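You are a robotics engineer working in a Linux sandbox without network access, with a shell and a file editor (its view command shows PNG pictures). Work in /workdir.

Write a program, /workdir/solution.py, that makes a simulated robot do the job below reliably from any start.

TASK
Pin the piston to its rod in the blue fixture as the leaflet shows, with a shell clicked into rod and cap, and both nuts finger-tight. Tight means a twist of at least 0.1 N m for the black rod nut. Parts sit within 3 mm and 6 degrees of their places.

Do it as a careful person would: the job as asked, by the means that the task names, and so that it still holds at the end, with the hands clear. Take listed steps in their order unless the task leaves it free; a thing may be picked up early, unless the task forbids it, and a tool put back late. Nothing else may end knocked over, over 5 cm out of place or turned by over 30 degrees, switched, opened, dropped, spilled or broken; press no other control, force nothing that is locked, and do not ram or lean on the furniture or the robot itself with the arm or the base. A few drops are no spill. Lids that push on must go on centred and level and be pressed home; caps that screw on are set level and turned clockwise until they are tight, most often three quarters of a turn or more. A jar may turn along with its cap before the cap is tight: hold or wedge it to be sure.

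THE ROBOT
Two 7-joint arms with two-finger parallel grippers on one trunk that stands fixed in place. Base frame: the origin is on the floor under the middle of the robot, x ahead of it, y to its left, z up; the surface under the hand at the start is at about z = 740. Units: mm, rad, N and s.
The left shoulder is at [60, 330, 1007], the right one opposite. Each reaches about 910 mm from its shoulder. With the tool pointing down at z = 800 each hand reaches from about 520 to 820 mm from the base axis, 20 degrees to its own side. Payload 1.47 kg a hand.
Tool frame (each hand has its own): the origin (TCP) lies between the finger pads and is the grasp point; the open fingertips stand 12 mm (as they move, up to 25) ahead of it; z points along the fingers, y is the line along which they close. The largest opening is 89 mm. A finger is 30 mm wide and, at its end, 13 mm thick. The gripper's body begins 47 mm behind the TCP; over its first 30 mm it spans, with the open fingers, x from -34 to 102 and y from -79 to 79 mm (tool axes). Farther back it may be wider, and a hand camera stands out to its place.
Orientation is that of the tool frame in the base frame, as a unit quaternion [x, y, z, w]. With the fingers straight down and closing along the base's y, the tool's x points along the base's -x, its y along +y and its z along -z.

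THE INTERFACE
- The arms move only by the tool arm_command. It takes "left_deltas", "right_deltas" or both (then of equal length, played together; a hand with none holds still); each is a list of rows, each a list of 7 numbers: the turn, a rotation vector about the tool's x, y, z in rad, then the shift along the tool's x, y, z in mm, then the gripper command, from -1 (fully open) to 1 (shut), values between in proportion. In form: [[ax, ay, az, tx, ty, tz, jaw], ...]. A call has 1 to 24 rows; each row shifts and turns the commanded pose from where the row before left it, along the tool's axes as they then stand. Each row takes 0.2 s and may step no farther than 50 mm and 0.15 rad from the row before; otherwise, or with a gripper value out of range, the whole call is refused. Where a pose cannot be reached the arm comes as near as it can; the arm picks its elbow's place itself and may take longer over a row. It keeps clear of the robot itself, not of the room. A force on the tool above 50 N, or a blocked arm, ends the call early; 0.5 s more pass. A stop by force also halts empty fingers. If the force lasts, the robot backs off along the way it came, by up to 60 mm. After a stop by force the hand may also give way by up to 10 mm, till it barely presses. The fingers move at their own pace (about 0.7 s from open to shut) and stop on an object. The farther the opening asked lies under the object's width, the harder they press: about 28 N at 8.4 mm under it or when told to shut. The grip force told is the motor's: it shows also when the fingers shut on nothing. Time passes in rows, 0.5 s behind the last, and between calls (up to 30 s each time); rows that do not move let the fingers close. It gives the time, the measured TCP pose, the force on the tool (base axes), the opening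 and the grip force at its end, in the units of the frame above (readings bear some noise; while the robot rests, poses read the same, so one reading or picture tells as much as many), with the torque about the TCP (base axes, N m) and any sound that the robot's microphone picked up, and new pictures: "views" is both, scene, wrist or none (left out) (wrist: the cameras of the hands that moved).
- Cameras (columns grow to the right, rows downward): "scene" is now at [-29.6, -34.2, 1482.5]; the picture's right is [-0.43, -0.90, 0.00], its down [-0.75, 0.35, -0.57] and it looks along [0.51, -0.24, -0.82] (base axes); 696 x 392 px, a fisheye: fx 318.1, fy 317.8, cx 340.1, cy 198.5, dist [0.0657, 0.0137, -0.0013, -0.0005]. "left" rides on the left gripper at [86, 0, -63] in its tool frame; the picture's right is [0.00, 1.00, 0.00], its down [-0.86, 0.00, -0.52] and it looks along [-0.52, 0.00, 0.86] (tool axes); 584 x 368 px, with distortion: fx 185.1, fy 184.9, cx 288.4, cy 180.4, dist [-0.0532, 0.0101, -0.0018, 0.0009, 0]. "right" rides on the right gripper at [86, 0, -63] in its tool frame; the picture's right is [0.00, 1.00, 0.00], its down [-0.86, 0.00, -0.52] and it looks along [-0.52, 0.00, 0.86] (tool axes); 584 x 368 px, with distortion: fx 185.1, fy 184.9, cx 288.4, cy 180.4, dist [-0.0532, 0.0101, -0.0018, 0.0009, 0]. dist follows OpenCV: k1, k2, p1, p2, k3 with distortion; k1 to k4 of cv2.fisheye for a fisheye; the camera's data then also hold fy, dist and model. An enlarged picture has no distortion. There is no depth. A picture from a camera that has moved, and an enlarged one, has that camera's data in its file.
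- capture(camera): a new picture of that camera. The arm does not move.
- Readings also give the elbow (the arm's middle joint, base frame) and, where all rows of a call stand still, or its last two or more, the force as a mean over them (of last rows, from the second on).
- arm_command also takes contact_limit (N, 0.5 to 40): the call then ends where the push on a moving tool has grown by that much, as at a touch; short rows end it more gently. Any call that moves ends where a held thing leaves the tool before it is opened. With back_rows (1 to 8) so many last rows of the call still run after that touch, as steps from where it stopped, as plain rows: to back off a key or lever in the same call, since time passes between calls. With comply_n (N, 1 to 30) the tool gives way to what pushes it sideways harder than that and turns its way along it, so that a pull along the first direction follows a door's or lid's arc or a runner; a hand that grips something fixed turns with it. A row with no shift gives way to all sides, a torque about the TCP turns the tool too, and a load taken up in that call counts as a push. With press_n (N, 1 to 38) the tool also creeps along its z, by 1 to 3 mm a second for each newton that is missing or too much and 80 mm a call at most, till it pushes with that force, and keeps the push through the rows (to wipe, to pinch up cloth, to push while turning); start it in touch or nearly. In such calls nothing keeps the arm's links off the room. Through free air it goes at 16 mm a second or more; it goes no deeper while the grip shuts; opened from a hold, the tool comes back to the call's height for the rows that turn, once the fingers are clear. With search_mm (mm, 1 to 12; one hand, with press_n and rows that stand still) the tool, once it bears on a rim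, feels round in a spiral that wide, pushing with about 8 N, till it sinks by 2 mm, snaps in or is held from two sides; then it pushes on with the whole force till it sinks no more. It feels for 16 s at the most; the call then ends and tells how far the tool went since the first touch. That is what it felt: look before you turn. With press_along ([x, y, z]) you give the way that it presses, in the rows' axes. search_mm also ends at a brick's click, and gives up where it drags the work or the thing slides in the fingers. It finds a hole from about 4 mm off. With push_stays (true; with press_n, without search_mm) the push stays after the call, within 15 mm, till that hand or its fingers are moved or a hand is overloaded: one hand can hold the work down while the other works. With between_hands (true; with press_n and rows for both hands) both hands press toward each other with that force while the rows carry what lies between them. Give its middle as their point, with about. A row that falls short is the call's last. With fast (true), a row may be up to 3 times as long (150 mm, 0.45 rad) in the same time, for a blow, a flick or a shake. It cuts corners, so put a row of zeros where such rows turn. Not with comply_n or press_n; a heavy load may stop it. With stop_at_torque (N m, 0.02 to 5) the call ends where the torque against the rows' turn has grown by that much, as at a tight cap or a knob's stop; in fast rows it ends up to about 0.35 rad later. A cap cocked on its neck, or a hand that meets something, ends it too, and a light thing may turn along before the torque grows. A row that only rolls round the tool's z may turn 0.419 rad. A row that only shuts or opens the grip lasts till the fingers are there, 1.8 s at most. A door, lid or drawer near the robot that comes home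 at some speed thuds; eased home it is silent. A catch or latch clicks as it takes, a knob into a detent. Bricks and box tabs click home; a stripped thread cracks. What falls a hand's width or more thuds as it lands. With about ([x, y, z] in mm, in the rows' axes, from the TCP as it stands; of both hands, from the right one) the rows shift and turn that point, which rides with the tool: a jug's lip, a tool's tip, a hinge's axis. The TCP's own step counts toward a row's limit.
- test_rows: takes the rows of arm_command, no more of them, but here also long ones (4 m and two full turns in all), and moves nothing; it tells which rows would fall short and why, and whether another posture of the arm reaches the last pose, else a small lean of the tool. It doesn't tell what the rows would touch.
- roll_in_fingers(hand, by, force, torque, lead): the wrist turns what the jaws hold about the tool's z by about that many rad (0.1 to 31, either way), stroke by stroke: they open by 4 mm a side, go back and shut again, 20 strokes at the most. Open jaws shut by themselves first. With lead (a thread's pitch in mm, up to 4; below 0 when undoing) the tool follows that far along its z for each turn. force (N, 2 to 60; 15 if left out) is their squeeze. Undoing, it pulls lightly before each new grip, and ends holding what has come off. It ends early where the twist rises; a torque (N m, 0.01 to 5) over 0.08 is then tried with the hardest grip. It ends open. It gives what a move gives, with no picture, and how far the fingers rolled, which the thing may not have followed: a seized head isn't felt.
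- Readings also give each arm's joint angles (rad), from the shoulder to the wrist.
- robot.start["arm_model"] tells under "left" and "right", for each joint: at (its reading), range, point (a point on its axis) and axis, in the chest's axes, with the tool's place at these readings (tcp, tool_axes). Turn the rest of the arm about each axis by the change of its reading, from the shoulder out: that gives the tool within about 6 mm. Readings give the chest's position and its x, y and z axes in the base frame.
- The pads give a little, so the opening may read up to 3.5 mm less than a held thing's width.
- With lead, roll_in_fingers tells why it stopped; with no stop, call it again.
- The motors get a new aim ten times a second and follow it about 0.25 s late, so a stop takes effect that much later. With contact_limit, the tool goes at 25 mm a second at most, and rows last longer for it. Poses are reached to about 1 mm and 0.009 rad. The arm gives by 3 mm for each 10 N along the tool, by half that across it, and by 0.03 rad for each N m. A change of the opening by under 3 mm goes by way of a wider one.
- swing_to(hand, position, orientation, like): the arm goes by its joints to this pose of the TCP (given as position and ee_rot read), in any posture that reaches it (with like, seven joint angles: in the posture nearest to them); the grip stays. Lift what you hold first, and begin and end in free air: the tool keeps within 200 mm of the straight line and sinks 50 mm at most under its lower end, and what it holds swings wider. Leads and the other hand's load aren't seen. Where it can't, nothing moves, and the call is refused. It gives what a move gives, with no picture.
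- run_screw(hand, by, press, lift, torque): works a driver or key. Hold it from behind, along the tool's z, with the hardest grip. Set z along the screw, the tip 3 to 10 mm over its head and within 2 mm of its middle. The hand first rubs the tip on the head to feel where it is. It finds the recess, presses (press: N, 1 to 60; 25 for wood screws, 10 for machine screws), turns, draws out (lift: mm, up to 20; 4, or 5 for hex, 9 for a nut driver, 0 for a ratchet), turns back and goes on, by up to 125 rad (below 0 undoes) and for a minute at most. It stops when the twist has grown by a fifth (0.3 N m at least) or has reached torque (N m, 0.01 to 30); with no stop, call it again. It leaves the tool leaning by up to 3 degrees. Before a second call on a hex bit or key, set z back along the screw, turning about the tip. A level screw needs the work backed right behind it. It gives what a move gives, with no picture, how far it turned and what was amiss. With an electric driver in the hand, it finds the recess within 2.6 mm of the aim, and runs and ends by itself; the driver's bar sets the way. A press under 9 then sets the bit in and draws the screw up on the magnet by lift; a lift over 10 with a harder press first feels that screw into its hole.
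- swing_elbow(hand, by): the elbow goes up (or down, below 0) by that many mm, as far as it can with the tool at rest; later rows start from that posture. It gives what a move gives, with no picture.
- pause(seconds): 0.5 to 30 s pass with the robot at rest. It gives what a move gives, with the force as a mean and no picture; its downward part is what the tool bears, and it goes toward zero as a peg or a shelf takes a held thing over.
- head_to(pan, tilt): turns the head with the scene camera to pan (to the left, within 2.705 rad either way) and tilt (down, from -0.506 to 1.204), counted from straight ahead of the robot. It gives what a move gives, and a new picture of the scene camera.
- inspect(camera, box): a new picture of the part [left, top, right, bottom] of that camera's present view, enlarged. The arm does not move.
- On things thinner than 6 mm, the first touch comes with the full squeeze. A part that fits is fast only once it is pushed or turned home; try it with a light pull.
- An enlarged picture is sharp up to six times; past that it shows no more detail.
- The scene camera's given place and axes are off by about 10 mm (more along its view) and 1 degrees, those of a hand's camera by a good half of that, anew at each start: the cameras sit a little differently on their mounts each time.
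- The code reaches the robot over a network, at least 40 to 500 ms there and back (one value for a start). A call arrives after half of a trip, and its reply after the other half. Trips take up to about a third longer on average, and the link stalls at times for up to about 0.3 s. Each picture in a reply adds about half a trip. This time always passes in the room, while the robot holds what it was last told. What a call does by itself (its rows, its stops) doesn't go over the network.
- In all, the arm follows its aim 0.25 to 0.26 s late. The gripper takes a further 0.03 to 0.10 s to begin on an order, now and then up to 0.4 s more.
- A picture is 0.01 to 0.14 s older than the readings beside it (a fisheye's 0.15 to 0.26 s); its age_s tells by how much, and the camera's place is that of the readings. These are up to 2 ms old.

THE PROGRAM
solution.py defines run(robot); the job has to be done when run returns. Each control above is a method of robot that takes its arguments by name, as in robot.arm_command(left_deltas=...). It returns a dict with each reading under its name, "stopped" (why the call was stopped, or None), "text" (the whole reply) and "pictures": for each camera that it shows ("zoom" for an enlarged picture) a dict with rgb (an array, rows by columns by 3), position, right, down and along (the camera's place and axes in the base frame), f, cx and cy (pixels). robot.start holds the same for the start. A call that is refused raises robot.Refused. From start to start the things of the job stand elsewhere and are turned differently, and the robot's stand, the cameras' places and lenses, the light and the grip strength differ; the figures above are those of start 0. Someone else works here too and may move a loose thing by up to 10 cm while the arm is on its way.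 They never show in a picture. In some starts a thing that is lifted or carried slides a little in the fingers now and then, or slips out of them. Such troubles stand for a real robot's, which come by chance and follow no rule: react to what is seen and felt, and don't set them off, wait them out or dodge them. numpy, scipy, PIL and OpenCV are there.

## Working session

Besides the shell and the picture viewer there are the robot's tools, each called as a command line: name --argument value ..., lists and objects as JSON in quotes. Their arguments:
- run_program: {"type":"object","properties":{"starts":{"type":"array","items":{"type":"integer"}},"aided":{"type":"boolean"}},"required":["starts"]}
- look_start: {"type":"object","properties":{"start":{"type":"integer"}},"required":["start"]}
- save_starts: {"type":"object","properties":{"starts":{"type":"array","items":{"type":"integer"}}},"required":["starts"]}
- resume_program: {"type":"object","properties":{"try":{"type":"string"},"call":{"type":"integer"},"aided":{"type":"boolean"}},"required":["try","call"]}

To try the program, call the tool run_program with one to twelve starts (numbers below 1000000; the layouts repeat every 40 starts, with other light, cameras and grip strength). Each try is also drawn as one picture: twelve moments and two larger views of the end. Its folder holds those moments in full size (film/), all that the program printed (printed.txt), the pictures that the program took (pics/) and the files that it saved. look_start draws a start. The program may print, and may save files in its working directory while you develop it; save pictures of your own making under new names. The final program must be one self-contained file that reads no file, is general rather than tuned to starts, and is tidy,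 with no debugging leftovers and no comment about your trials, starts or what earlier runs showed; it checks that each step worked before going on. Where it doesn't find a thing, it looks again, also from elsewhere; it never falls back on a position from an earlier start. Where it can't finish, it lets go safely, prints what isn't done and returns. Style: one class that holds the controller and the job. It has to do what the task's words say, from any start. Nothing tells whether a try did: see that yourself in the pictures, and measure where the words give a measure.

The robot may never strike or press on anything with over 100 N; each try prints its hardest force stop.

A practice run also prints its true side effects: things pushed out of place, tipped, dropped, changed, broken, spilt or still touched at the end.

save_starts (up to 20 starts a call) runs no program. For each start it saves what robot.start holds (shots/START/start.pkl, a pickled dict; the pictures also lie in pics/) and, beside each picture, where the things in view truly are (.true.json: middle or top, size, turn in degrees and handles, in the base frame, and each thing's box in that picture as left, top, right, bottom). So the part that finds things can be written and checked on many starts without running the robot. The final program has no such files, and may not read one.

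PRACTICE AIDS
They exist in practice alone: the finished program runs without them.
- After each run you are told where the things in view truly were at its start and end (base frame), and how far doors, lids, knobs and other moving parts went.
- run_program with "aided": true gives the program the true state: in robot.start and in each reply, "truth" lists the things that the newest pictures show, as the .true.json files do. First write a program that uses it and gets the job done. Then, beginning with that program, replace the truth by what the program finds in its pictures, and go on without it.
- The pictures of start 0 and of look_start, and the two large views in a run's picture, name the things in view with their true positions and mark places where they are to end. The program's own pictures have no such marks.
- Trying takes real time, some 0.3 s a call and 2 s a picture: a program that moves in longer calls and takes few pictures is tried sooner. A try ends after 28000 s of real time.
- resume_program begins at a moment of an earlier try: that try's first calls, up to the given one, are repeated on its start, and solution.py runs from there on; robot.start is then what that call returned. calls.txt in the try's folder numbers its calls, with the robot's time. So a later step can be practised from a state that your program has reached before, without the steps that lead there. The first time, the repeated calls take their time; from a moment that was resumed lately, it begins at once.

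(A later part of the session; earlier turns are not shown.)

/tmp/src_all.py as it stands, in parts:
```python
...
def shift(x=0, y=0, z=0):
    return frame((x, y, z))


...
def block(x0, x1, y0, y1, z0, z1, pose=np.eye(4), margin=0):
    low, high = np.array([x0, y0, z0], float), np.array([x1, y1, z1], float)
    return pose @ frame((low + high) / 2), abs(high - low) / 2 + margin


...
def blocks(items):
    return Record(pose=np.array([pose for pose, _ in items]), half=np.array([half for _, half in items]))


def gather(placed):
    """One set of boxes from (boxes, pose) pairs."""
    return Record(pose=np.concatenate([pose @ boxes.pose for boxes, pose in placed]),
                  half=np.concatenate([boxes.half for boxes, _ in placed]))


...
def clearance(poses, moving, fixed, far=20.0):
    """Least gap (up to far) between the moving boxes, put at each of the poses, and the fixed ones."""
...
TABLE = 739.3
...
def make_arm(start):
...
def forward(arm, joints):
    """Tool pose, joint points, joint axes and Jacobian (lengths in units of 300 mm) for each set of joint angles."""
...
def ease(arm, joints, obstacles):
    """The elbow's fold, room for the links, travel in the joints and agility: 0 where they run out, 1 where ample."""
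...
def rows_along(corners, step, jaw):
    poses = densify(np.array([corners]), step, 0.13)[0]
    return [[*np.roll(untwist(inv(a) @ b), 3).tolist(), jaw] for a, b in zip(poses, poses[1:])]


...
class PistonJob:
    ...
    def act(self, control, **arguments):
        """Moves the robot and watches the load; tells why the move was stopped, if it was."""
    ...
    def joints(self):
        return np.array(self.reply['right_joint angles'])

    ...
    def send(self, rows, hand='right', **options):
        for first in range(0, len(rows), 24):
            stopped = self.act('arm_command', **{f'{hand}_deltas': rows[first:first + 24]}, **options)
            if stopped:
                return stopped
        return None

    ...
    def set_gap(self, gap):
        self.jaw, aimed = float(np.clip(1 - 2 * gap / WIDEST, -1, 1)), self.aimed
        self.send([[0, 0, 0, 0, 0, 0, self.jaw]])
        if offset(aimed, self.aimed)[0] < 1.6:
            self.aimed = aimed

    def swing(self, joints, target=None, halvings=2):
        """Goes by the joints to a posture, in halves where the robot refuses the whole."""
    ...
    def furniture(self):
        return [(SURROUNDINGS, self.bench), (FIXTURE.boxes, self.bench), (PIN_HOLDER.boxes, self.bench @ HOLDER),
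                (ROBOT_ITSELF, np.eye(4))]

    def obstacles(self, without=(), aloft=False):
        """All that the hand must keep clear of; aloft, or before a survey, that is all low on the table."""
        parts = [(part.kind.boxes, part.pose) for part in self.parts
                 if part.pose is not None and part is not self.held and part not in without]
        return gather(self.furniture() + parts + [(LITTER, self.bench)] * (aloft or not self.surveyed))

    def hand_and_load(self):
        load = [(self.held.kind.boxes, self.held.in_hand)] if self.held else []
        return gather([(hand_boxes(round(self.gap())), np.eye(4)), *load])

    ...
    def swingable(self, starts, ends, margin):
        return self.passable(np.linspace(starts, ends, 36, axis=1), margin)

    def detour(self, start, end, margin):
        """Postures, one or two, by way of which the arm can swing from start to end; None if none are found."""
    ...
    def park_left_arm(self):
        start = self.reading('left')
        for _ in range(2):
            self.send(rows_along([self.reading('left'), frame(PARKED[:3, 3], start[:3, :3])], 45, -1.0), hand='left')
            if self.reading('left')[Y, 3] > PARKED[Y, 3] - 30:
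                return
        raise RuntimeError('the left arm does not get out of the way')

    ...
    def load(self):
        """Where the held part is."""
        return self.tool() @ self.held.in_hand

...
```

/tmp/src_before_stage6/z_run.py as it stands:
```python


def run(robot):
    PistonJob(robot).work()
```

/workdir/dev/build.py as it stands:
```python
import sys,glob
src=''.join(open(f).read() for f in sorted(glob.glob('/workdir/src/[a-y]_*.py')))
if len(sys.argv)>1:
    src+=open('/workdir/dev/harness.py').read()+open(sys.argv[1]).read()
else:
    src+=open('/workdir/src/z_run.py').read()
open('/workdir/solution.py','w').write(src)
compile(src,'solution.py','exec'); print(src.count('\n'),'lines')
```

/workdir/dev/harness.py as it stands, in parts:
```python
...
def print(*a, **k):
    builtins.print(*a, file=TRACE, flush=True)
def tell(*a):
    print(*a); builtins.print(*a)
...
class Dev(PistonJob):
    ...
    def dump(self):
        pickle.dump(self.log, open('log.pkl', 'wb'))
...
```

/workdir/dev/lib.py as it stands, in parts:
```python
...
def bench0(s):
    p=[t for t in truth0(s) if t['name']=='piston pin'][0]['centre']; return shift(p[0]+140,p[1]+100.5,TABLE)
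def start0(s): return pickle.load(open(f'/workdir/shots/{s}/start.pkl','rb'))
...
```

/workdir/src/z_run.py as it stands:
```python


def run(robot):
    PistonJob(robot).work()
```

View /workdir/runs/023_start24/film/04_183s.png

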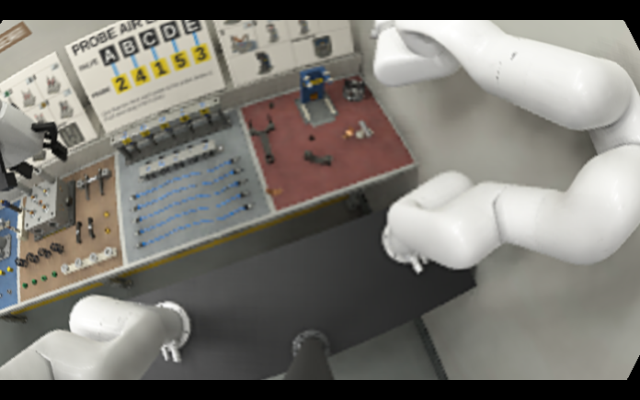

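```bash
cd /workdir && cat > /tmp/q.py <<'E'
exec(open('/workdir/dev/lib.py').read())
import re
print([(s,bench0(s)[:2,3].round().tolist()) for s in range(40)])
cases=[]
for f in sorted(glob.glob('runs/02[0-3]_start*/trace.txt')):
    for l in open(f):
        if 'REFUSED swing_to' in l:
            like=eval(re.search(r"'like': (\[[^]]*\])",l).group(1)); fr=[float(x) for x in re.search(r"from \[([^]]*)\]",l).group(1).split()]
            cases.append((fr,like))
print(len(cases))
for a,b in cases: print(np.array(a),np.array(b),round(abs(np.array(a)-b).max(),2))
pickle.dump(cases,open('/workdir/dev/refusals.pkl','wb'))
print(make_arm(start0(0)).limits)
E
python3 /tmp/q.py
```

```text
[(0, [550.0, -270.0]), (1, [550.0, -270.0]), (2, [600.0, -320.0]), (3, [600.0, -322.0]), (4, [550.0, -272.0]), (5, [550.0, -272.0]), (6, [650.0, -270.0]), (7, [650.0, -272.0]), (8, [600.0, -322.0]), (9, [650.0, -320.0]), (10, [700.0, -272.0]), (11, [650.0, -372.0]), (12, [550.0, -272.0]), (13, [550.0, -272.0]), (14, [600.0, -422.0]), (15, [650.0, -372.0]), (16, [550.0, -270.0]), (17, [650.0, -270.0]), (18, [650.0, -272.0]), (19, [650.0, -372.0]), (20, [650.0, -272.0]), (21, [550.0, -270.0]), (22, [600.0, -272.0]), (23, [650.0, -322.0]), (24, [550.0, -270.0]), (25, [650.0, -272.0]), (26, [650.0, -272.0]), (27, [650.0, -270.0]), (28, [650.0, -272.0]), (29, [650.0, -322.0]), (30, [600.0, -422.0]), (31, [650.0, -322.0]), (32, [550.0, -372.0]), (33, [600.0, -322.0]), (34, [650.0, -370.0]), (35, [650.0, -270.0]), (36, [700.0, -272.0]), (37, [650.0, -272.0]), (38, [700.0, -272.0]), (39, [600.0, -320.0])]
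55
[-0.54 -0.39  0.71  2.59 -1.35  0.22 -0.17] [-1.   -0.45  0.99  2.48 -2.37 -0.58 -0.2 ] 1.02
[-0.54 -0.39  0.71  2.59 -1.35  0.22 -0.17] [-0.77 -0.42  0.85  2.53 -1.86 -0.18 -0.19] 0.51
[-0.29  0.39  1.23  2.13  2.68 -0.93 -0.39] [ 0.4   0.22  0.11  2.04  1.37  0.11 -0.94] 1.31
[ 0.02  0.32  0.72  2.09  1.98 -0.43 -0.62] [ 0.4   0.22  0.11  2.04  1.37  0.11 -0.94] 0.61
[-0.32  0.6   1.05  1.98  2.2  -0.66 -2.4 ] [-0.13  0.23  0.51  2.23  1.2   0.23 -2.55] 1.0
[-0.27  0.43  0.84  2.13  1.62 -0.25 -2.4 ] [-0.13  0.23  0.51  2.23  1.2   0.23 -2.55] 0.48
[ 1.16  0.44 -0.93  2.04 -1.31 -0.32  0.65] [ 1.68  0.27 -1.1   2.26 -0.13  0.61  1.24] 1.18
[ 1.16  0.44 -0.93  2.04 -1.31 -0.32  0.65] [ 1.42  0.36 -1.02  2.15 -0.72  0.14  0.94] 0.59
[ 0.07 -0.44  0.    2.71  0.1   0.24  0.97] [-0.56  0.36  0.63  2.82  0.09 -1.29  2.92] 1.95
[ 0.99  0.08 -0.65  2.5  -1.38  0.54  0.05] [ 0.88  0.32 -1.03  2.23 -2.45 -0.48 -0.64] 1.07
[ 0.85 -0.12 -0.52  2.63 -2.38  0.43  0.44] [ 0.8   0.51 -0.94  2.02 -2.34 -0.59 -0.66] 1.1
[ 1.1   0.45 -1.13  2.05 -2.64 -0.95  0.72] [ 0.6   0.42 -0.56  1.77 -1.32  0.16  1.2 ] 1.32
[ 0.88  0.45 -0.89  1.91 -1.95 -0.42  0.94] [ 0.6   0.42 -0.56  1.77 -1.32  0.16  1.2 ] 0.63
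[ 0.82  0.02 -0.4   2.47 -1.84  0.29 -0.24] [ 1.46  0.18 -1.39  2.41 -2.75 -0.38 -0.24] 0.99
[ 0.17 -0.26 -0.05  2.59  0.58  0.36  0.75] [ 0.14  0.02 -0.35  2.6   0.01 -0.27 -0.55] 1.3
[ 0.14 -0.12 -0.19  2.59  0.3   0.05  0.1 ] [ 0.14  0.02 -0.35  2.6   0.01 -0.27 -0.55] 0.65
[ 0.1   0.03 -0.31  2.6   0.04 -0.27 -0.57] [ 0.1   0.3  -0.65  2.6  -0.56 -0.89 -1.84] 1.27
[ 0.44  0.05  0.57  2.19  2.63 -1.02  1.3 ] [ 0.43 -0.02  0.22  2.37  1.61 -0.23  0.65] 1.01
[ 0.35  0.01  0.48  2.28  2.12 -0.62  0.98] [ 0.43 -0.02  0.22  2.37  1.61 -0.23  0.65] 0.51
[ 0.26 -0.02  0.39  2.38  1.6  -0.22  0.66] [ 0.42 -0.1  -0.13  2.56  0.61  0.57 -0.01] 0.99
[ 0.26 -0.02  0.39  2.38  1.6  -0.22  0.66] [ 0.34 -0.06  0.13  2.47  1.1   0.17  0.33] 0.5
[-1.58 -1.55  1.76  2.63 -2.93  1.09  1.44] [-1.77 -0.67  2.23  2.79 -2.14  1.7   2.52] 1.08
[-1.77 -0.67  2.23  2.79 -2.14  1.69  2.51] [-0.53  0.05  1.2   2.36 -1.41  1.26  1.8 ] 1.24
[ 0.16 -0.01 -0.46  2.59  2.2   0.24 -2.44] [ 0.32 -0.08 -0.28  2.56  1.81 -0.53 -1.85] 0.77
[ 0.28 -0.08 -0.23  2.55  1.81 -0.53 -1.85] [ 0.21  0.27 -0.44  2.77 -0.37 -0.7   0.21] 2.18
[-0.01  0.04  0.03  2.47  0.46  0.68  1.23] [ 0.76  0.12 -0.98  2.6  -0.35 -0.8   0.27] 1.48
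[ 0.42 -0.4  -0.25  2.8  -1.76  0.36 -0.86] [ 0.76  0.31 -0.98  2.24 -2.41 -0.48 -0.79] 0.84
[ 1.34  0.39 -1.12  2.26 -2.63 -0.78  1.25] [ 1.23  0.22 -1.06  2.11 -1.29  0.19  1.45] 1.34
[ 1.26  0.3  -1.07  2.18 -1.97 -0.3   1.35] [ 1.23  0.22 -1.06  2.11 -1.29  0.19  1.45] 0.68
[-0.18  0.01  0.59  2.27  2.79 -1.07 -0.88] [ 0.32 -0.03 -0.16  2.32  1.2  -0.27 -0.07] 1.59
[-0.22 -0.02  0.5   2.29  2.   -0.66 -0.48] [ 0.32 -0.03 -0.16  2.32  1.2  -0.27 -0.07] 0.8
[-0.13 -0.03  0.29  2.32  1.2  -0.25 -0.07] [ 0.83 -0.07 -0.92  2.36 -0.4   0.53  0.73] 1.6
[-0.13 -0.03  0.29  2.32  1.2  -0.25 -0.07] [ 0.35 -0.05 -0.32  2.34  0.4   0.14  0.33] 0.8
[ 2.18  0.21 -1.85  2.58  2.   -0.35 -1.2 ] [ 0.57 -0.01 -0.08  2.85  0.77 -0.44 -0.34] 1.77
[ 1.45  0.23 -0.96  2.3   1.12  0.43  2.32] [ 0.87  0.25 -0.16  2.37  2.5  -0.73  2.29] 1.38
[ 1.45  0.23 -0.96  2.3   1.12  0.43  2.32] [ 1.16  0.24 -0.56  2.33  1.81 -0.15  2.31] 0.69
[-0.04 -0.36  0.19  2.54  1.42  0.52 -0.55] [-0.94 -0.57  1.21  2.48  2.5   0.16  1.2 ] 1.75
[ 1.13  0.2   0.11  2.18  2.47 -1.27 -0.2 ] [ 1.68  0.33 -0.97  2.33  1.31 -0.12  0.71] 1.16
[ 1.33  0.26 -0.35  2.26  1.87 -0.71  0.26] [ 1.68  0.33 -0.97  2.33  1.31 -0.12  0.71] 0.62
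[ 0.73 -0.17 -0.25  2.62  0.23  0.61  1.14] [ 0.5  -0.1  -0.03  2.85  0.89 -0.39 -0.48] 1.62
[ 0.68 -0.14 -0.21  2.74  0.51  0.11  0.36] [ 0.5  -0.1  -0.03  2.85  0.89 -0.39 -0.48] 0.84
[-0.28  0.13  0.61  2.02 -1.46  0.51 -1.47] [-0.5  -0.44  0.62  2.45 -2.55 -0.17 -0.34] 1.13
[-0.27 -0.4   0.59  2.61  1.73  0.28 -0.18] [-0.94 -0.59  1.21  2.5   2.5   0.18 -1.94] 1.76
[ 1.31  0.33 -1.16  2.3  -2.69 -0.76  0.56] [ 1.23  0.23 -1.08  2.1  -1.28  0.21  0.32] 1.41
[ 1.28  0.3  -1.13  2.18 -2.02 -0.29  0.49] [ 1.23  0.23 -1.08  2.1  -1.28  0.21  0.32] 0.74
[-1.12 -0.4   1.61  2.54 -0.38  0.83  2.12] [ 0.57 -0.01 -0.08  2.85  0.77 -0.46 -0.33] 2.45
[-0.23 -0.2   0.72  2.7   0.15  0.18  0.94] [ 0.57 -0.01 -0.08  2.85  0.77 -0.46 -0.33] 1.26
[ 0.21 -0.11  0.21  2.79  0.22 -0.14  0.48] [ 0.57 -0.01 -0.08  2.85  0.77 -0.46 -0.33] 0.8
[ 0.56 -0.29  0.04  2.7   0.24  0.    0.11] [ 0.57 -0.01 -0.08  2.85  0.77 -0.46 -0.33] 0.53
[ 1.41  0.33 -1.19  2.33 -2.7  -0.74  1.18] [ 1.25  0.2  -1.09  2.14 -1.31  0.22  1.41] 1.39
[ 1.34  0.26 -1.15  2.24 -1.99 -0.26  1.28] [ 1.25  0.2  -1.09  2.14 -1.31  0.22  1.41] 0.68
[ 0.03 -0.43 -0.1   2.63 -0.69  0.75 -1.95] [ 0.8   0.2  -1.12  2.72 -1.08 -0.75 -2.02] 1.5
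[ 0.78  0.28 -0.6   2.06 -1.45  0.03  1.23] [ 1.28  0.23 -1.31  2.23 -2.84 -0.87  2.4 ] 1.39
[ 0.78  0.28 -0.6   2.06 -1.45  0.03  1.23] [ 1.03  0.26 -0.95  2.14 -2.15 -0.42  1.82] 0.7
[ 0.47 -0.16 -0.43  2.68 -1.79  0.67  0.54] [ 0.77  0.31 -0.98  2.24 -2.42 -0.48 -0.78] 1.32
[[-3.05  3.05]
 [-2.02  2.06]
 [-3.05  3.05]
 [-0.05  3.16]
 [-3.05  3.05]
 [-1.66  3.11]
 [-3.05  3.05]]
```

```bash
cd /workdir && cat > dev/t_swing.py <<'E'
def run(robot):
    j = Dev(robot)
    cases = pickle.load(open('/workdir/dev/refusals.pkl', 'rb'))
    S = {s: pickle.load(open(f'/workdir/shots/{s}/start.pkl', 'rb')) for s in (14, 30)}
    lay = min(S, key=lambda s: norm(np.array(S[s]['right_position']) - robot.start['right_position']) + norm(np.array(S[s]['left_position']) - robot.start['left_position']))
    same = abs(S[lay]['pictures']['right']['rgb'].astype(int) - robot.start['pictures']['right']['rgb']).mean() < 2.5 and abs(S[lay]['pictures']['right']['f'] - robot.start['pictures']['right']['f']) < 1e-3
    variant = 'swing' if same else 'rows'
    tell('layout', lay, variant)
    cases = cases[0::2] if lay == 14 else cases[1::2]
    j.bench = shift(600, -422, TABLE); j.surveyed = True
    j.park_left_arm(); j.set_gap(0)
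    LOG = []
    def sw(q):
        pose = forward(j.arm, q[None])[0][0]; a = j.joints()
        try:
            st = j.act('swing_to', hand='right', position=pose[:3, 3].tolist(), like=q.tolist(), orientation=Rotation.from_matrix(pose[:3, :3]).as_quat().tolist())
        except robot.Refused as e:
            st = 'REFUSED'
        LOG.append(('swing', a, q, j.joints(), st)); return st
    def rows(qs):
        a = j.joints(); poses = forward(j.arm, qs)[0]
        st = j.send(rows_along([j.aimed, *poses], 40, j.jaw))
        LOG.append(('rows', a, qs[-1], j.joints(), st)); return st
    def goto(b):
        a = j.joints(); n = int(abs(b - a).max() / (0.3 if variant == 'swing' else 0.6)) + 1
        for k in range(1, n + 1):
            q = a + (b - a) * k / n
            if variant == 'swing':
                if sw(q) == 'REFUSED': rows(np.linspace(j.joints(), q, 5)[1:])
            else:
                rows(np.linspace(j.joints(), q, 8)[1:])
                if abs(j.joints() - q).max() > 0.2: sw(q)
    t0 = time.time()
    while cases and time.time() - t0 < 400:
        cases.sort(key=lambda c: abs(j.joints() - c[0]).max())
        a, b = map(np.array, cases.pop(0))
        if j.swingable(j.joints()[None], a[None], 0)[0]: vias = []
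        else: vias = j.detour(j.joints(), a, 0)
        if vias is None: print('skip'); continue
        for v in [*vias, a, b]: goto(v)
        print('case', a, b, 'end dq', abs(j.joints() - b).max())
    pickle.dump(LOG, open('swing.pkl', 'wb')); tell(len(LOG), 'left', len(cases))
E
python3 dev/build.py dev/t_swing.py
```

```text
2036 lines
```

run_program --starts '[14,30,54,70]' --aided true

```text
start 14: the program ran to its end; ended at 69 s after 51 calls; force stops 0; side effects: none; picture: runs/024_start14/film.png
truly, at the start (base frame, mm): piston middle [597.0, -605.0, 765.0], turned 80.0 degrees; connecting rod middle [551.0, -266.0, 750.0], turned -67.0 degrees; piston pin middle [460.0, -522.0, 767.0], turned -90.0 degrees; rod cap middle [436.0, -414.0, 754.0], turned 86.0 degrees; bearing shell middle [389.0, -252.0, 750.0], turned -80.0 degrees; bearing shell middle [487.0, -415.0, 750.0], turned -58.0 degrees; black rod nut middle [409.0, -171.0, 745.0], turned -166.0 degrees; black rod nut middle [524.0, -365.0, 745.0], turned 20.0 degrees; air line plug middle [390.0, -122.0, 746.0], turned 90.0 degrees; air line plug middle [350.0, -122.0, 746.0], turned 90.0 degrees; air line plug middle [430.0, -122.0, 746.0], turned 90.0 degrees; air line plug middle [470.0, -122.0, 746.0], turned 90.0 degrees; air line plug middle [510.0, -122.0, 746.0], turned 90.0 degrees
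truly, at the end (base frame, mm): piston middle [597.0, -605.0, 765.0], turned 80.0 degrees; connecting rod middle [551.0, -266.0, 750.0], turned -67.0 degrees; piston pin middle [460.0, -522.0, 767.0], turned -90.0 degrees; rod cap middle [436.0, -414.0, 754.0], turned 86.0 degrees; bearing shell middle [389.0, -252.0, 750.0], turned -80.0 degrees; bearing shell middle [487.0, -415.0, 750.0], turned -58.0 degrees; black rod nut middle [409.0, -171.0, 745.0], turned -166.0 degrees; black rod nut middle [524.0, -365.0, 745.0], turned 20.0 degrees; air line plug middle [470.0, -122.0, 746.0], turned 90.0 degrees; air line plug middle [510.0, -122.0, 746.0], turned 90.0 degrees; air line plug middle [430.0, -122.0, 746.0], turned 90.0 degrees; air line plug middle [390.0, -122.0, 746.0], turned 90.0 degrees; air line plug middle [350.0, -122.0, 746.0], turned 90.0 degrees; valve bridge middle [465.0, 380.0, 748.0], turned -86.0 degrees; valve bridge middle [465.0, 430.0, 748.0], turned -94.0 degrees; black valve spring middle [435.0, 512.0, 761.0], turned 60.0 degrees
layout 14 swing
49 left 0

start 30: the program ran to its end; ended at 31 s after 24 calls; force stops 0; side effects: none; picture: runs/024_start30/film.png
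truly, at the start (base frame, mm): piston middle [368.0, -567.0, 765.0], turned -17.0 degrees; connecting rod middle [488.0, -251.0, 750.0], turned -63.0 degrees; piston pin middle [460.0, -522.0, 767.0], turned -90.0 degrees; rod cap middle [419.0, -408.0, 754.0], turned 64.0 degrees; bearing shell middle [330.0, -256.0, 750.0], turned -98.0 degrees; bearing shell middle [360.0, -439.0, 750.0], turned -120.0 degrees; black rod nut middle [349.0, -181.0, 745.0], turned 65.0 degrees; black rod nut middle [685.0, -338.0, 745.0], turned 77.0 degrees; air line plug middle [350.0, -122.0, 746.0], turned 90.0 degrees; air line plug middle [390.0, -122.0, 746.0], turned 90.0 degrees; air line plug middle [430.0, -122.0, 746.0], turned 90.0 degrees; air line plug middle [470.0, -122.0, 746.0], turned 90.0 degrees
truly, at the end (base frame, mm): piston middle [368.0, -567.0, 765.0], turned -17.0 degrees; connecting rod middle [488.0, -251.0, 750.0], turned -63.0 degrees; piston pin middle [460.0, -522.0, 767.0], turned -90.0 degrees; rod cap middle [419.0, -408.0, 754.0], turned 64.0 degrees; bearing shell middle [330.0, -256.0, 750.0], turned -98.0 degrees; bearing shell middle [360.0, -439.0, 750.0], turned -120.0 degrees; black rod nut middle [349.0, -181.0, 745.0], turned 65.0 degrees; black rod nut middle [685.0, -338.0, 745.0], turned 77.0 degrees; air line plug middle [470.0, -122.0, 746.0], turned 90.0 degrees; air line plug middle [510.0, -122.0, 746.0], turned 90.0 degrees; air line plug middle [430.0, -122.0, 746.0], turned 90.0 degrees; air line plug middle [390.0, -122.0, 746.0], turned 90.0 degrees; air line plug middle [350.0, -122.0, 746.0], turned 90.0 degrees; valve bridge middle [465.0, 380.0, 748.0], turned -86.0 degrees; valve bridge middle [465.0, 430.0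, 748.0], turned -94.0 degrees; black valve spring middle [435.0, 512.0, 761.0], turned 60.0 degrees
layout 30 swing
22 left 0

start 54: the program ran to its end; ended at 25 s after 12 calls; force stops 0; side effects: none; picture: runs/024_start54/film.png
truly, at the start (base frame, mm): piston middle [597.0, -605.0, 765.0], turned 80.0 degrees; connecting rod middle [551.0, -265.0, 750.0], turned -67.0 degrees; piston pin middle [460.0, -521.0, 767.0], turned -90.0 degrees; rod cap middle [436.0, -414.0, 754.0], turned 86.0 degrees; bearing shell middle [389.0, -252.0, 750.0], turned -80.0 degrees; bearing shell middle [487.0, -415.0, 750.0], turned -58.0 degrees; black rod nut middle [410.0, -171.0, 745.0], turned -166.0 degrees; black rod nut middle [524.0, -365.0, 745.0], turned 20.0 degrees; air line plug middle [390.0, -122.0, 746.0], turned 90.0 degrees; air line plug middle [430.0, -122.0, 746.0], turned 90.0 degrees; air line plug middle [350.0, -122.0, 746.0], turned 90.0 degrees; air line plug middle [470.0, -122.0, 746.0], turned 90.0 degrees; air line plug middle [510.0, -122.0, 746.0], turned 90.0 degrees
truly, at the end (base frame, mm): piston middle [597.0, -605.0, 765.0], turned 80.0 degrees; connecting rod middle [551.0, -265.0, 750.0], turned -67.0 degrees; piston pin middle [460.0, -521.0, 767.0], turned -90.0 degrees; rod cap middle [436.0, -414.0, 754.0], turned 86.0 degrees; bearing shell middle [389.0, -252.0, 750.0], turned -80.0 degrees; bearing shell middle [487.0, -415.0, 750.0], turned -58.0 degrees; black rod nut middle [410.0, -171.0, 745.0], turned -166.0 degrees; black rod nut middle [524.0, -365.0, 745.0], turned 20.0 degrees; air line plug middle [510.0, -122.0, 746.0], turned 90.0 degrees; air line plug middle [470.0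, -122.0, 746.0], turned 90.0 degrees; piston and rod leaflet middle [828.0, -404.0, 953.0], turned -88.0 degrees; air line plug middle [430.0, -122.0, 746.0], turned 90.0 degrees; air line plug middle [390.0, -122.0, 746.0], turned 90.0 degrees; air line plug middle [350.0, -122.0, 746.0], turned 90.0 degrees; valve bridge middle [465.0, 380.0, 748.0], turned -86.0 degrees; valve bridge middle [465.0, 430.0, 748.0], turned -94.0 degrees
layout 14 rows
10 left 0

start 70: the program ran to its end; ended at 23 s after 11 calls; force stops 0; side effects: none; picture: runs/024_start70/film.png
truly, at the start (base frame, mm): piston middle [368.0, -567.0, 765.0], turned -17.0 degrees; connecting rod middle [488.0, -251.0, 750.0], turned -63.0 degrees; piston pin middle [460.0, -522.0, 767.0], turned -90.0 degrees; rod cap middle [419.0, -408.0, 754.0], turned 64.0 degrees; bearing shell middle [330.0, -256.0, 750.0], turned -98.0 degrees; bearing shell middle [360.0, -439.0, 750.0], turned -120.0 degrees; black rod nut middle [349.0, -181.0, 745.0], turned 65.0 degrees; black rod nut middle [685.0, -338.0, 745.0], turned 77.0 degrees; air line plug middle [350.0, -122.0, 746.0], turned 90.0 degrees; air line plug middle [390.0, -122.0, 746.0], turned 90.0 degrees; air line plug middle [430.0, -122.0, 746.0], turned 90.0 degrees; air line plug middle [470.0, -122.0, 746.0], turned 90.0 degrees
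truly, at the end (base frame, mm): piston middle [368.0, -567.0, 765.0], turned -17.0 degrees; connecting rod middle [488.0, -251.0, 750.0], turned -63.0 degrees; piston pin middle [460.0, -522.0, 767.0], turned -90.0 degrees; rod cap middle [419.0, -408.0, 754.0], turned 64.0 degrees; bearing shell middle [330.0, -256.0, 750.0], turned -98.0 degrees; bearing shell middle [360.0, -439.0, 750.0], turned -120.0 degrees; black rod nut middle [349.0, -181.0, 745.0], turned 65.0 degrees; black rod nut middle [685.0, -338.0, 745.0], turned 77.0 degrees; air line plug middle [470.0, -122.0, 746.0], turned 90.0 degrees; air line plug middle [510.0, -122.0, 746.0], turned 90.0 degrees; air line plug middle [430.0, -122.0, 746.0], turned 90.0 degrees; air line plug middle [390.0, -122.0, 746.0], turned 90.0 degrees; air line plug middle [350.0, -122.0, 746.0], turned 90.0 degrees; valve bridge middle [465.0, 380.0, 748.0], turned -86.0 degrees; valve bridge middle [465.0, 430.0, 748.0], turned -94.0 degrees; black valve spring middle [435.0, 512.0, 761.0], turned 60.0 degrees
layout 30 rows
9 left 0
```

```bash
cd /workdir && python3 - <<'E'
s=open('dev/t_swing.py').read()
s=s.replace("""        if j.swingable(j.joints()[None], a[None], 0)[0]: vias = []
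        else: vias = j.detour(j.joints(), a, 0)
        if vias is None: print('skip'); continue
""","""        def ok(p, q):
            tr = np.linspace(p, q, 30); T = forward(j.arm, tr)[0]
            return clearance(T, j.hand_and_load(), gather(j.furniture() + [(blocks([block(-290, 125, -227, 320, 0, 52)]), j.bench)])).min() > 0 and ease(j.arm, tr, j.obstacles())[1].min() > -0.15
        if not ok(a, b): print('skip case'); continue
        vias = None
        for v in ([], [N], [(N + a) / 2], [(N + j.joints()) / 2, (N + a) / 2]):
            c = [j.joints(), *v, a]
            if all(ok(p, q) for p, q in zip(c, c[1:])): vias = v; break
        if vias is None: print('skip'); continue
""").replace("    LOG = []\n","    LOG = []; N = np.array([0, -0.4, 0, 2.1, 0, 0.8, 0.])\n")
open('dev/t_swing.py','w').write(s)
E
python3 dev/build.py dev/t_swing.py
```

```text
2042 lines
```

run_program --starts '[14,30,54,70]' --aided true

```text
start 14: the program ran to its end; ended at 329 s after 246 calls; force stops 0; side effects: none; picture: runs/025_start14/film.png
truly, at the start (base frame, mm): piston middle [597.0, -605.0, 765.0], turned 80.0 degrees; connecting rod middle [551.0, -266.0, 750.0], turned -67.0 degrees; piston pin middle [460.0, -522.0, 767.0], turned -90.0 degrees; rod cap middle [436.0, -414.0, 754.0], turned 86.0 degrees; bearing shell middle [389.0, -252.0, 750.0], turned -80.0 degrees; bearing shell middle [487.0, -415.0, 750.0], turned -58.0 degrees; black rod nut middle [409.0, -171.0, 745.0], turned -166.0 degrees; black rod nut middle [524.0, -365.0, 745.0], turned 20.0 degrees; air line plug middle [390.0, -122.0, 746.0], turned 90.0 degrees; air line plug middle [350.0, -122.0, 746.0], turned 90.0 degrees; air line plug middle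 [430.0, -122.0, 746.0], turned 90.0 degrees; air line plug middle [470.0, -122.0, 746.0], turned 90.0 degrees; air line plug middle [510.0, -122.0, 746.0], turned 90.0 degrees
truly, at the end (base frame, mm): piston middle [597.0, -605.0, 765.0], turned 80.0 degrees; connecting rod middle [551.0, -266.0, 750.0], turned -67.0 degrees; piston pin middle [460.0, -522.0, 767.0], turned -90.0 degrees; rod cap middle [436.0, -414.0, 754.0], turned 86.0 degrees; bearing shell middle [389.0, -252.0, 750.0], turned -80.0 degrees; bearing shell middle [487.0, -415.0, 750.0], turned -58.0 degrees; black rod nut middle [409.0, -171.0, 745.0], turned -166.0 degrees; black rod nut middle [524.0, -365.0, 745.0], turned 20.0 degrees; air line plug middle [510.0, -122.0, 746.0], turned 90.0 degrees; air line plug middle [470.0, -122.0, 746.0], turned 90.0 degrees; air line plug middle [430.0, -122.0, 746.0], turned 90.0 degrees; air line plug middle [390.0, -122.0, 746.0], turned 90.0 degrees; air line plug middle [350.0, -122.0, 746.0], turned 90.0 degrees; piston and rod leaflet middle [827.0, -404.0, 953.0], turned -88.0 degrees; valve bridge middle [465.0, 380.0, 748.0], turned -86.0 degrees; valve bridge middle [465.0, 430.0, 748.0], turned -94.0 degrees
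layout 14 swing
244 left 0

start 30: the program ran to its end; ended at 267 s after 230 calls; force stops 0; side effects: none; picture: runs/025_start30/film.png
truly, at the start (base frame, mm): piston middle [368.0, -567.0, 765.0], turned -17.0 degrees; connecting rod middle [488.0, -251.0, 750.0], turned -63.0 degrees; piston pin middle [460.0, -522.0, 767.0], turned -90.0 degrees; rod cap middle [419.0, -408.0, 754.0], turned 64.0 degrees; bearing shell middle [330.0, -256.0, 750.0], turned -98.0 degrees; bearing shell middle [360.0, -439.0, 750.0], turned -120.0 degrees; black rod nut middle [349.0, -181.0, 745.0], turned 65.0 degrees; black rod nut middle [685.0, -338.0, 745.0], turned 77.0 degrees; air line plug middle [350.0, -122.0, 746.0], turned 90.0 degrees; air line plug middle [390.0, -122.0, 746.0], turned 90.0 degrees; air line plug middle [430.0, -122.0, 746.0], turned 90.0 degrees; air line plug middle [470.0, -122.0, 746.0], turned 90.0 degrees
truly, at the end (base frame, mm): piston middle [368.0, -567.0, 765.0], turned -17.0 degrees; connecting rod middle [488.0, -251.0, 750.0], turned -63.0 degrees; piston pin middle [460.0, -522.0, 767.0], turned -90.0 degrees; rod cap middle [419.0, -408.0, 754.0], turned 64.0 degrees; bearing shell middle [330.0, -256.0, 750.0], turned -98.0 degrees; bearing shell middle [360.0, -439.0, 750.0], turned -120.0 degrees; black rod nut middle [349.0, -181.0, 745.0], turned 65.0 degrees; black rod nut middle [685.0, -338.0, 745.0], turned 77.0 degrees; valve bridge middle [465.0, 380.0, 748.0], turned -86.0 degrees; valve bridge middle [465.0, 430.0, 748.0], turned -94.0 degrees; black valve spring middle [435.0, 512.0, 761.0], turned 60.0 degrees; piston and rod leaflet middle [825.0, -402.0, 953.0], turned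 -90.0 degrees; black valve spring middle [435.0, 569.0, 761.0], turned 10.0 degrees; air line plug middle [430.0, -122.0, 746.0], turned 90.0 degrees; air line plug middle [470.0, -122.0, 746.0], turned 90.0 degrees; air line plug middle [390.0, -122.0, 746.0], turned 90.0 degrees
layout 30 swing
228 left 0

start 54: the program ran to its end; ended at 409 s after 211 calls; force stops 0; side effects: none; picture: runs/025_start54/film.png
truly, at the start (base frame, mm): piston middle [597.0, -605.0, 765.0], turned 80.0 degrees; connecting rod middle [551.0, -265.0, 750.0], turned -67.0 degrees; piston pin middle [460.0, -521.0, 767.0], turned -90.0 degrees; rod cap middle [436.0, -414.0, 754.0], turned 86.0 degrees; bearing shell middle [389.0, -252.0, 750.0], turned -80.0 degrees; bearing shell middle [487.0, -415.0, 750.0], turned -58.0 degrees; black rod nut middle [410.0, -171.0, 745.0], turned -166.0 degrees; black rod nut middle [524.0, -365.0, 745.0], turned 20.0 degrees; air line plug middle [390.0, -122.0, 746.0], turned 90.0 degrees; air line plug middle [430.0, -122.0, 746.0], turned 90.0 degrees; air line plug middle [350.0, -122.0, 746.0], turned 90.0 degrees; air line plug middle [470.0, -122.0, 746.0], turned 90.0 degrees; air line plug middle [510.0, -122.0, 746.0], turned 90.0 degrees
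truly, at the end (base frame, mm): piston middle [597.0, -605.0, 765.0], turned 80.0 degrees; connecting rod middle [551.0, -265.0, 750.0], turned -67.0 degrees; piston pin middle [460.0, -521.0, 767.0], turned -90.0 degrees; rod cap middle [436.0, -414.0, 754.0], turned 86.0 degrees; bearing shell middle [389.0, -252.0, 750.0], turned -80.0 degrees; bearing shell middle [487.0, -415.0, 750.0], turned -58.0 degrees; black rod nut middle [410.0, -171.0, 745.0], turned -166.0 degrees; black rod nut middle [524.0, -365.0, 745.0], turned 20.0 degrees; air line plug middle [510.0, -122.0, 746.0], turned 90.0 degrees; air line plug middle [470.0, -122.0, 746.0], turned 90.0 degrees; air line plug middle [430.0, -122.0, 746.0], turned 90.0 degrees; air line plug middle [390.0, -122.0, 746.0], turned 90.0 degrees; air line plug middle [350.0, -122.0, 746.0], turned 90.0 degrees; piston and rod leaflet middle [828.0, -404.0, 953.0], turned -88.0 degrees; valve bridge middle [465.0, 380.0, 748.0], turned -86.0 degrees; valve bridge middle [465.0, 430.0, 748.0], turned -94.0 degrees
layout 14 rows
209 left 0

start 70: the program ran to its end; ended at 340 s after 191 calls; force stops 0; side effects: none; picture: runs/025_start70/film.png
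truly, at the start (base frame, mm): piston middle [368.0, -567.0, 765.0], turned -17.0 degrees; connecting rod middle [488.0, -251.0, 750.0], turned -63.0 degrees; piston pin middle [460.0, -522.0, 767.0], turned -90.0 degrees; rod cap middle [419.0, -408.0, 754.0], turned 64.0 degrees; bearing shell middle [330.0, -256.0, 750.0], turned -98.0 degrees; bearing shell middle [360.0, -439.0, 750.0], turned -120.0 degrees; black rod nut middle [349.0, -181.0, 745.0], turned 65.0 degrees; black rod nut middle [685.0, -338.0, 745.0], turned 77.0 degrees; air line plug middle [350.0, -122.0, 746.0], turned 90.0 degrees; air line plug middle [390.0, -122.0, 746.0], turned 90.0 degrees; air line plug middle [430.0, -122.0, 746.0], turned 90.0 degrees; air line plug middle [470.0, -122.0, 746.0], turned 90.0 degrees
truly, at the end (base frame, mm): piston middle [368.0, -567.0, 765.0], turned -17.0 degrees; connecting rod middle [488.0, -251.0, 750.0], turned -63.0 degrees; piston pin middle [460.0, -522.0, 767.0], turned -90.0 degrees; rod cap middle [419.0, -408.0, 754.0], turned 64.0 degrees; bearing shell middle [330.0, -256.0, 750.0], turned -98.0 degrees; bearing shell middle [360.0, -439.0, 750.0], turned -120.0 degrees; black rod nut middle [349.0, -181.0, 745.0], turned 65.0 degrees; black rod nut middle [685.0, -338.0, 745.0], turned 77.0 degrees; air line plug middle [470.0, -122.0, 746.0], turned 90.0 degrees; air line plug middle [510.0, -122.0, 746.0], turned 90.0 degrees; air line plug middle [430.0, -122.0, 746.0], turned 90.0 degrees; air line plug middle [390.0, -122.0, 746.0], turned 90.0 degrees; air line plug middle [350.0, -122.0, 746.0], turned 90.0 degrees; valve bridge middle [465.0, 380.0, 748.0], turned -86.0 degrees; valve bridge middle [465.0, 430.0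, 748.0], turned -94.0 degrees; black valve spring middle [435.0, 512.0, 761.0], turned 60.0 degrees
layout 30 rows
189 left 0
```

```bash
cd /workdir && cat > /tmp/q.py <<'E'
import pickle,numpy as np
np.set_printoptions(precision=2,suppress=True,linewidth=200)
for s in (14,30,54,70):
    L=pickle.load(open(f'runs/025_start{s}/swing.pkl','rb'))
    print('==',s,len(L),'refused',sum(l[4]=='REFUSED' for l in L))
    for kind in ('swing','rows'):
        d=np.array([abs(l[3]-l[2]).max() for l in L if l[0]==kind and not l[4]])
        if len(d): print(kind,len(d),np.percentile(d,[50,90,99,100]))
    k=0
    for l in L:
        if l[4] or abs(l[3]-l[2]).max()>(0.3 if s<40 else 0.6):
            k+=1
            if k<16: print(' ',l[0],l[1],'->',l[2],'got',l[3]-l[2],(l[4] or '')[:20])
E
python3 /tmp/q.py
```

```text
== 14 244 refused 0
swing 244 [0.04 0.18 0.4  0.44]
  swing [ 0.32 -0.06  0.    2.57  1.11 -0.33 -0.34] -> [-0.13 -0.03  0.29  2.32  1.2  -0.25 -0.07] got [ 0.37  0.   -0.37  0.   -0.01 -0.01 -0.  ] 
  swing [ 0.02 -0.1   0.06  2.36 -2.15 -0.43  0.51] -> [ 0.45 -0.01 -0.34  2.33 -2.13 -0.38  0.71] got [-0.43 -0.    0.43  0.    0.01  0.   -0.01] 
  swing [ 0.17 -0.05  0.31  2.82  0.59 -0.32 -0.02] -> [ 0.57 -0.01 -0.08  2.85  0.77 -0.46 -0.33] got [-0.44 -0.    0.43  0.   -0.02  0.01  0.02] 
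  swing [ 0.05 -0.    0.69  2.32  1.89 -0.42  0.8 ] -> [ 0.43 -0.02  0.22  2.37  1.61 -0.22  0.65] got [-0.41  0.    0.41 -0.01  0.03  0.   -0.03] 
  swing [ 0.19  0.06  0.17  2.21  1.8  -0.39 -0.64] -> [-0.22 -0.02  0.5   2.29  2.   -0.66 -0.48] got [ 0.38  0.   -0.37  0.   -0.   -0.01  0.01] 
  swing [ 0.56  0.08  0.1   2.45  1.61 -0.26  2.36] -> [ 0.24  0.02  0.41  2.47  1.34 -0.12  2.35] got [ 0.31  0.01 -0.31 -0.02  0.11  0.01 -0.1 ] 
== 30 228 refused 0
swing 228 [0.05 0.16 0.39 0.54]
  swing [ 0.16 -0.06  0.31  2.82  0.56 -0.31  0.01] -> [ 0.57 -0.01 -0.08  2.85  0.77 -0.46 -0.33] got [-0.45 -0.01  0.45  0.   -0.01  0.01  0.01] 
  swing [ 0.26 -0.    0.23  2.31  2.39 -0.79 -0.36] -> [-0.09  0.    0.55  2.29  2.59 -0.93 -0.62] got [ 0.34 -0.   -0.33  0.    0.   -0.    0.  ] 
  swing [ 0.24  0.    0.21  2.29  2.59 -0.93 -0.62] -> [-0.18  0.01  0.59  2.27  2.79 -1.07 -0.88] got [ 0.4  -0.   -0.4   0.    0.    0.   -0.01] 
  swing [-0.09 -0.07  0.22  2.31 -1.61 -0.08  0.47] -> [ 0.27  0.04 -0.12  2.23 -1.55 -0.04  0.72] got [-0.35  0.    0.35 -0.   -0.03  0.01  0.02] 
  swing [ 1.1   0.03 -0.64  2.81  0.97 -0.42 -0.47] -> [ 0.57 -0.01 -0.08  2.85  0.77 -0.44 -0.34] got [ 0.54  0.   -0.54 -0.01  0.03 -0.01 -0.02] 
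  swing [-0.12  0.04 -0.01  2.5   1.94  0.23 -2.47] -> [ 0.16 -0.01 -0.46  2.59  2.2   0.24 -2.44] got [-0.36  0.    0.36  0.   -0.    0.    0.  ] 
== 54 209 refused 0
swing 70 [0.06 0.27 0.47 0.57]
rows 139 [0.2  0.46 0.69 0.7 ]
  rows [ 0.71  0.45 -0.7   1.79 -1.18  0.1   1.1 ] -> [ 1.16  0.44 -0.93  2.04 -1.31 -0.32  0.65] got [-0.44 -0.1   0.53 -0.14 -0.68  0.18  0.57] 
  rows [ 0.51  0.07 -0.6   2.39 -1.95 -0.24 -0.7 ] -> [-0.12 -0.16  0.16  2.47 -1.73 -0.01 -0.35] got [ 0.7  -0.03 -0.67  0.02  0.04  0.11 -0.1 ] 
  rows [ 1.4   0.28 -0.55  2.3   1.55 -0.45  0.5 ] -> [ 1.68  0.33 -0.97  2.33  1.31 -0.11  0.71] got [-0.53 -0.08  0.58 -0.16  0.53 -0.17 -0.62] 
  rows [-0.72 -0.35  1.09  2.57 -1.88  1.24  2.13] -> [-1.27 -0.53  1.68  2.68 -2.    1.45  2.33] got [ 0.26  0.7  -0.3   0.07 -0.37  0.53 -0.32] 
== 70 189 refused 0
swing 67 [0.06 0.29 0.59 0.66]
rows 122 [0.22 0.49 0.77 0.93]
  rows [ 0.07 -0.1   0.37  2.8   0.32 -0.2   0.34] -> [ 0.57 -0.01 -0.08  2.85  0.77 -0.46 -0.33] got [-0.66 -0.01  0.65  0.01 -0.03  0.01  0.02] 
  swing [-0.09 -0.02  0.57  2.85  0.74 -0.45 -0.31] -> [ 0.57 -0.01 -0.08  2.85  0.77 -0.46 -0.33] got [-0.66 -0.    0.66  0.   -0.01  0.01  0.01] 
  rows [ 0.26  0.03 -0.06  2.38  1.39 -0.29 -0.35] -> [ 1.21  0.09 -0.97  2.46  1.55 -0.3  -0.59] got [-0.92 -0.04  0.93  0.01 -0.05 -0.07  0.02] 
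  rows [ 1.61  0.11 -1.32  2.51  1.76 -0.36 -0.9 ] -> [ 2.18  0.21 -1.85  2.58  2.   -0.35 -1.2 ] got [-0.56 -0.42  0.64  0.08 -0.41 -0.37  0.29] 
  rows [ 1.74  0.27 -1.37  2.63  1.77 -0.26 -1.05] -> [ 1.1   0.06 -0.66  2.76  1.19 -0.41 -0.63] got [ 0.79  0.52 -0.8  -0.11  0.72  0.52 -0.5 ] 
```

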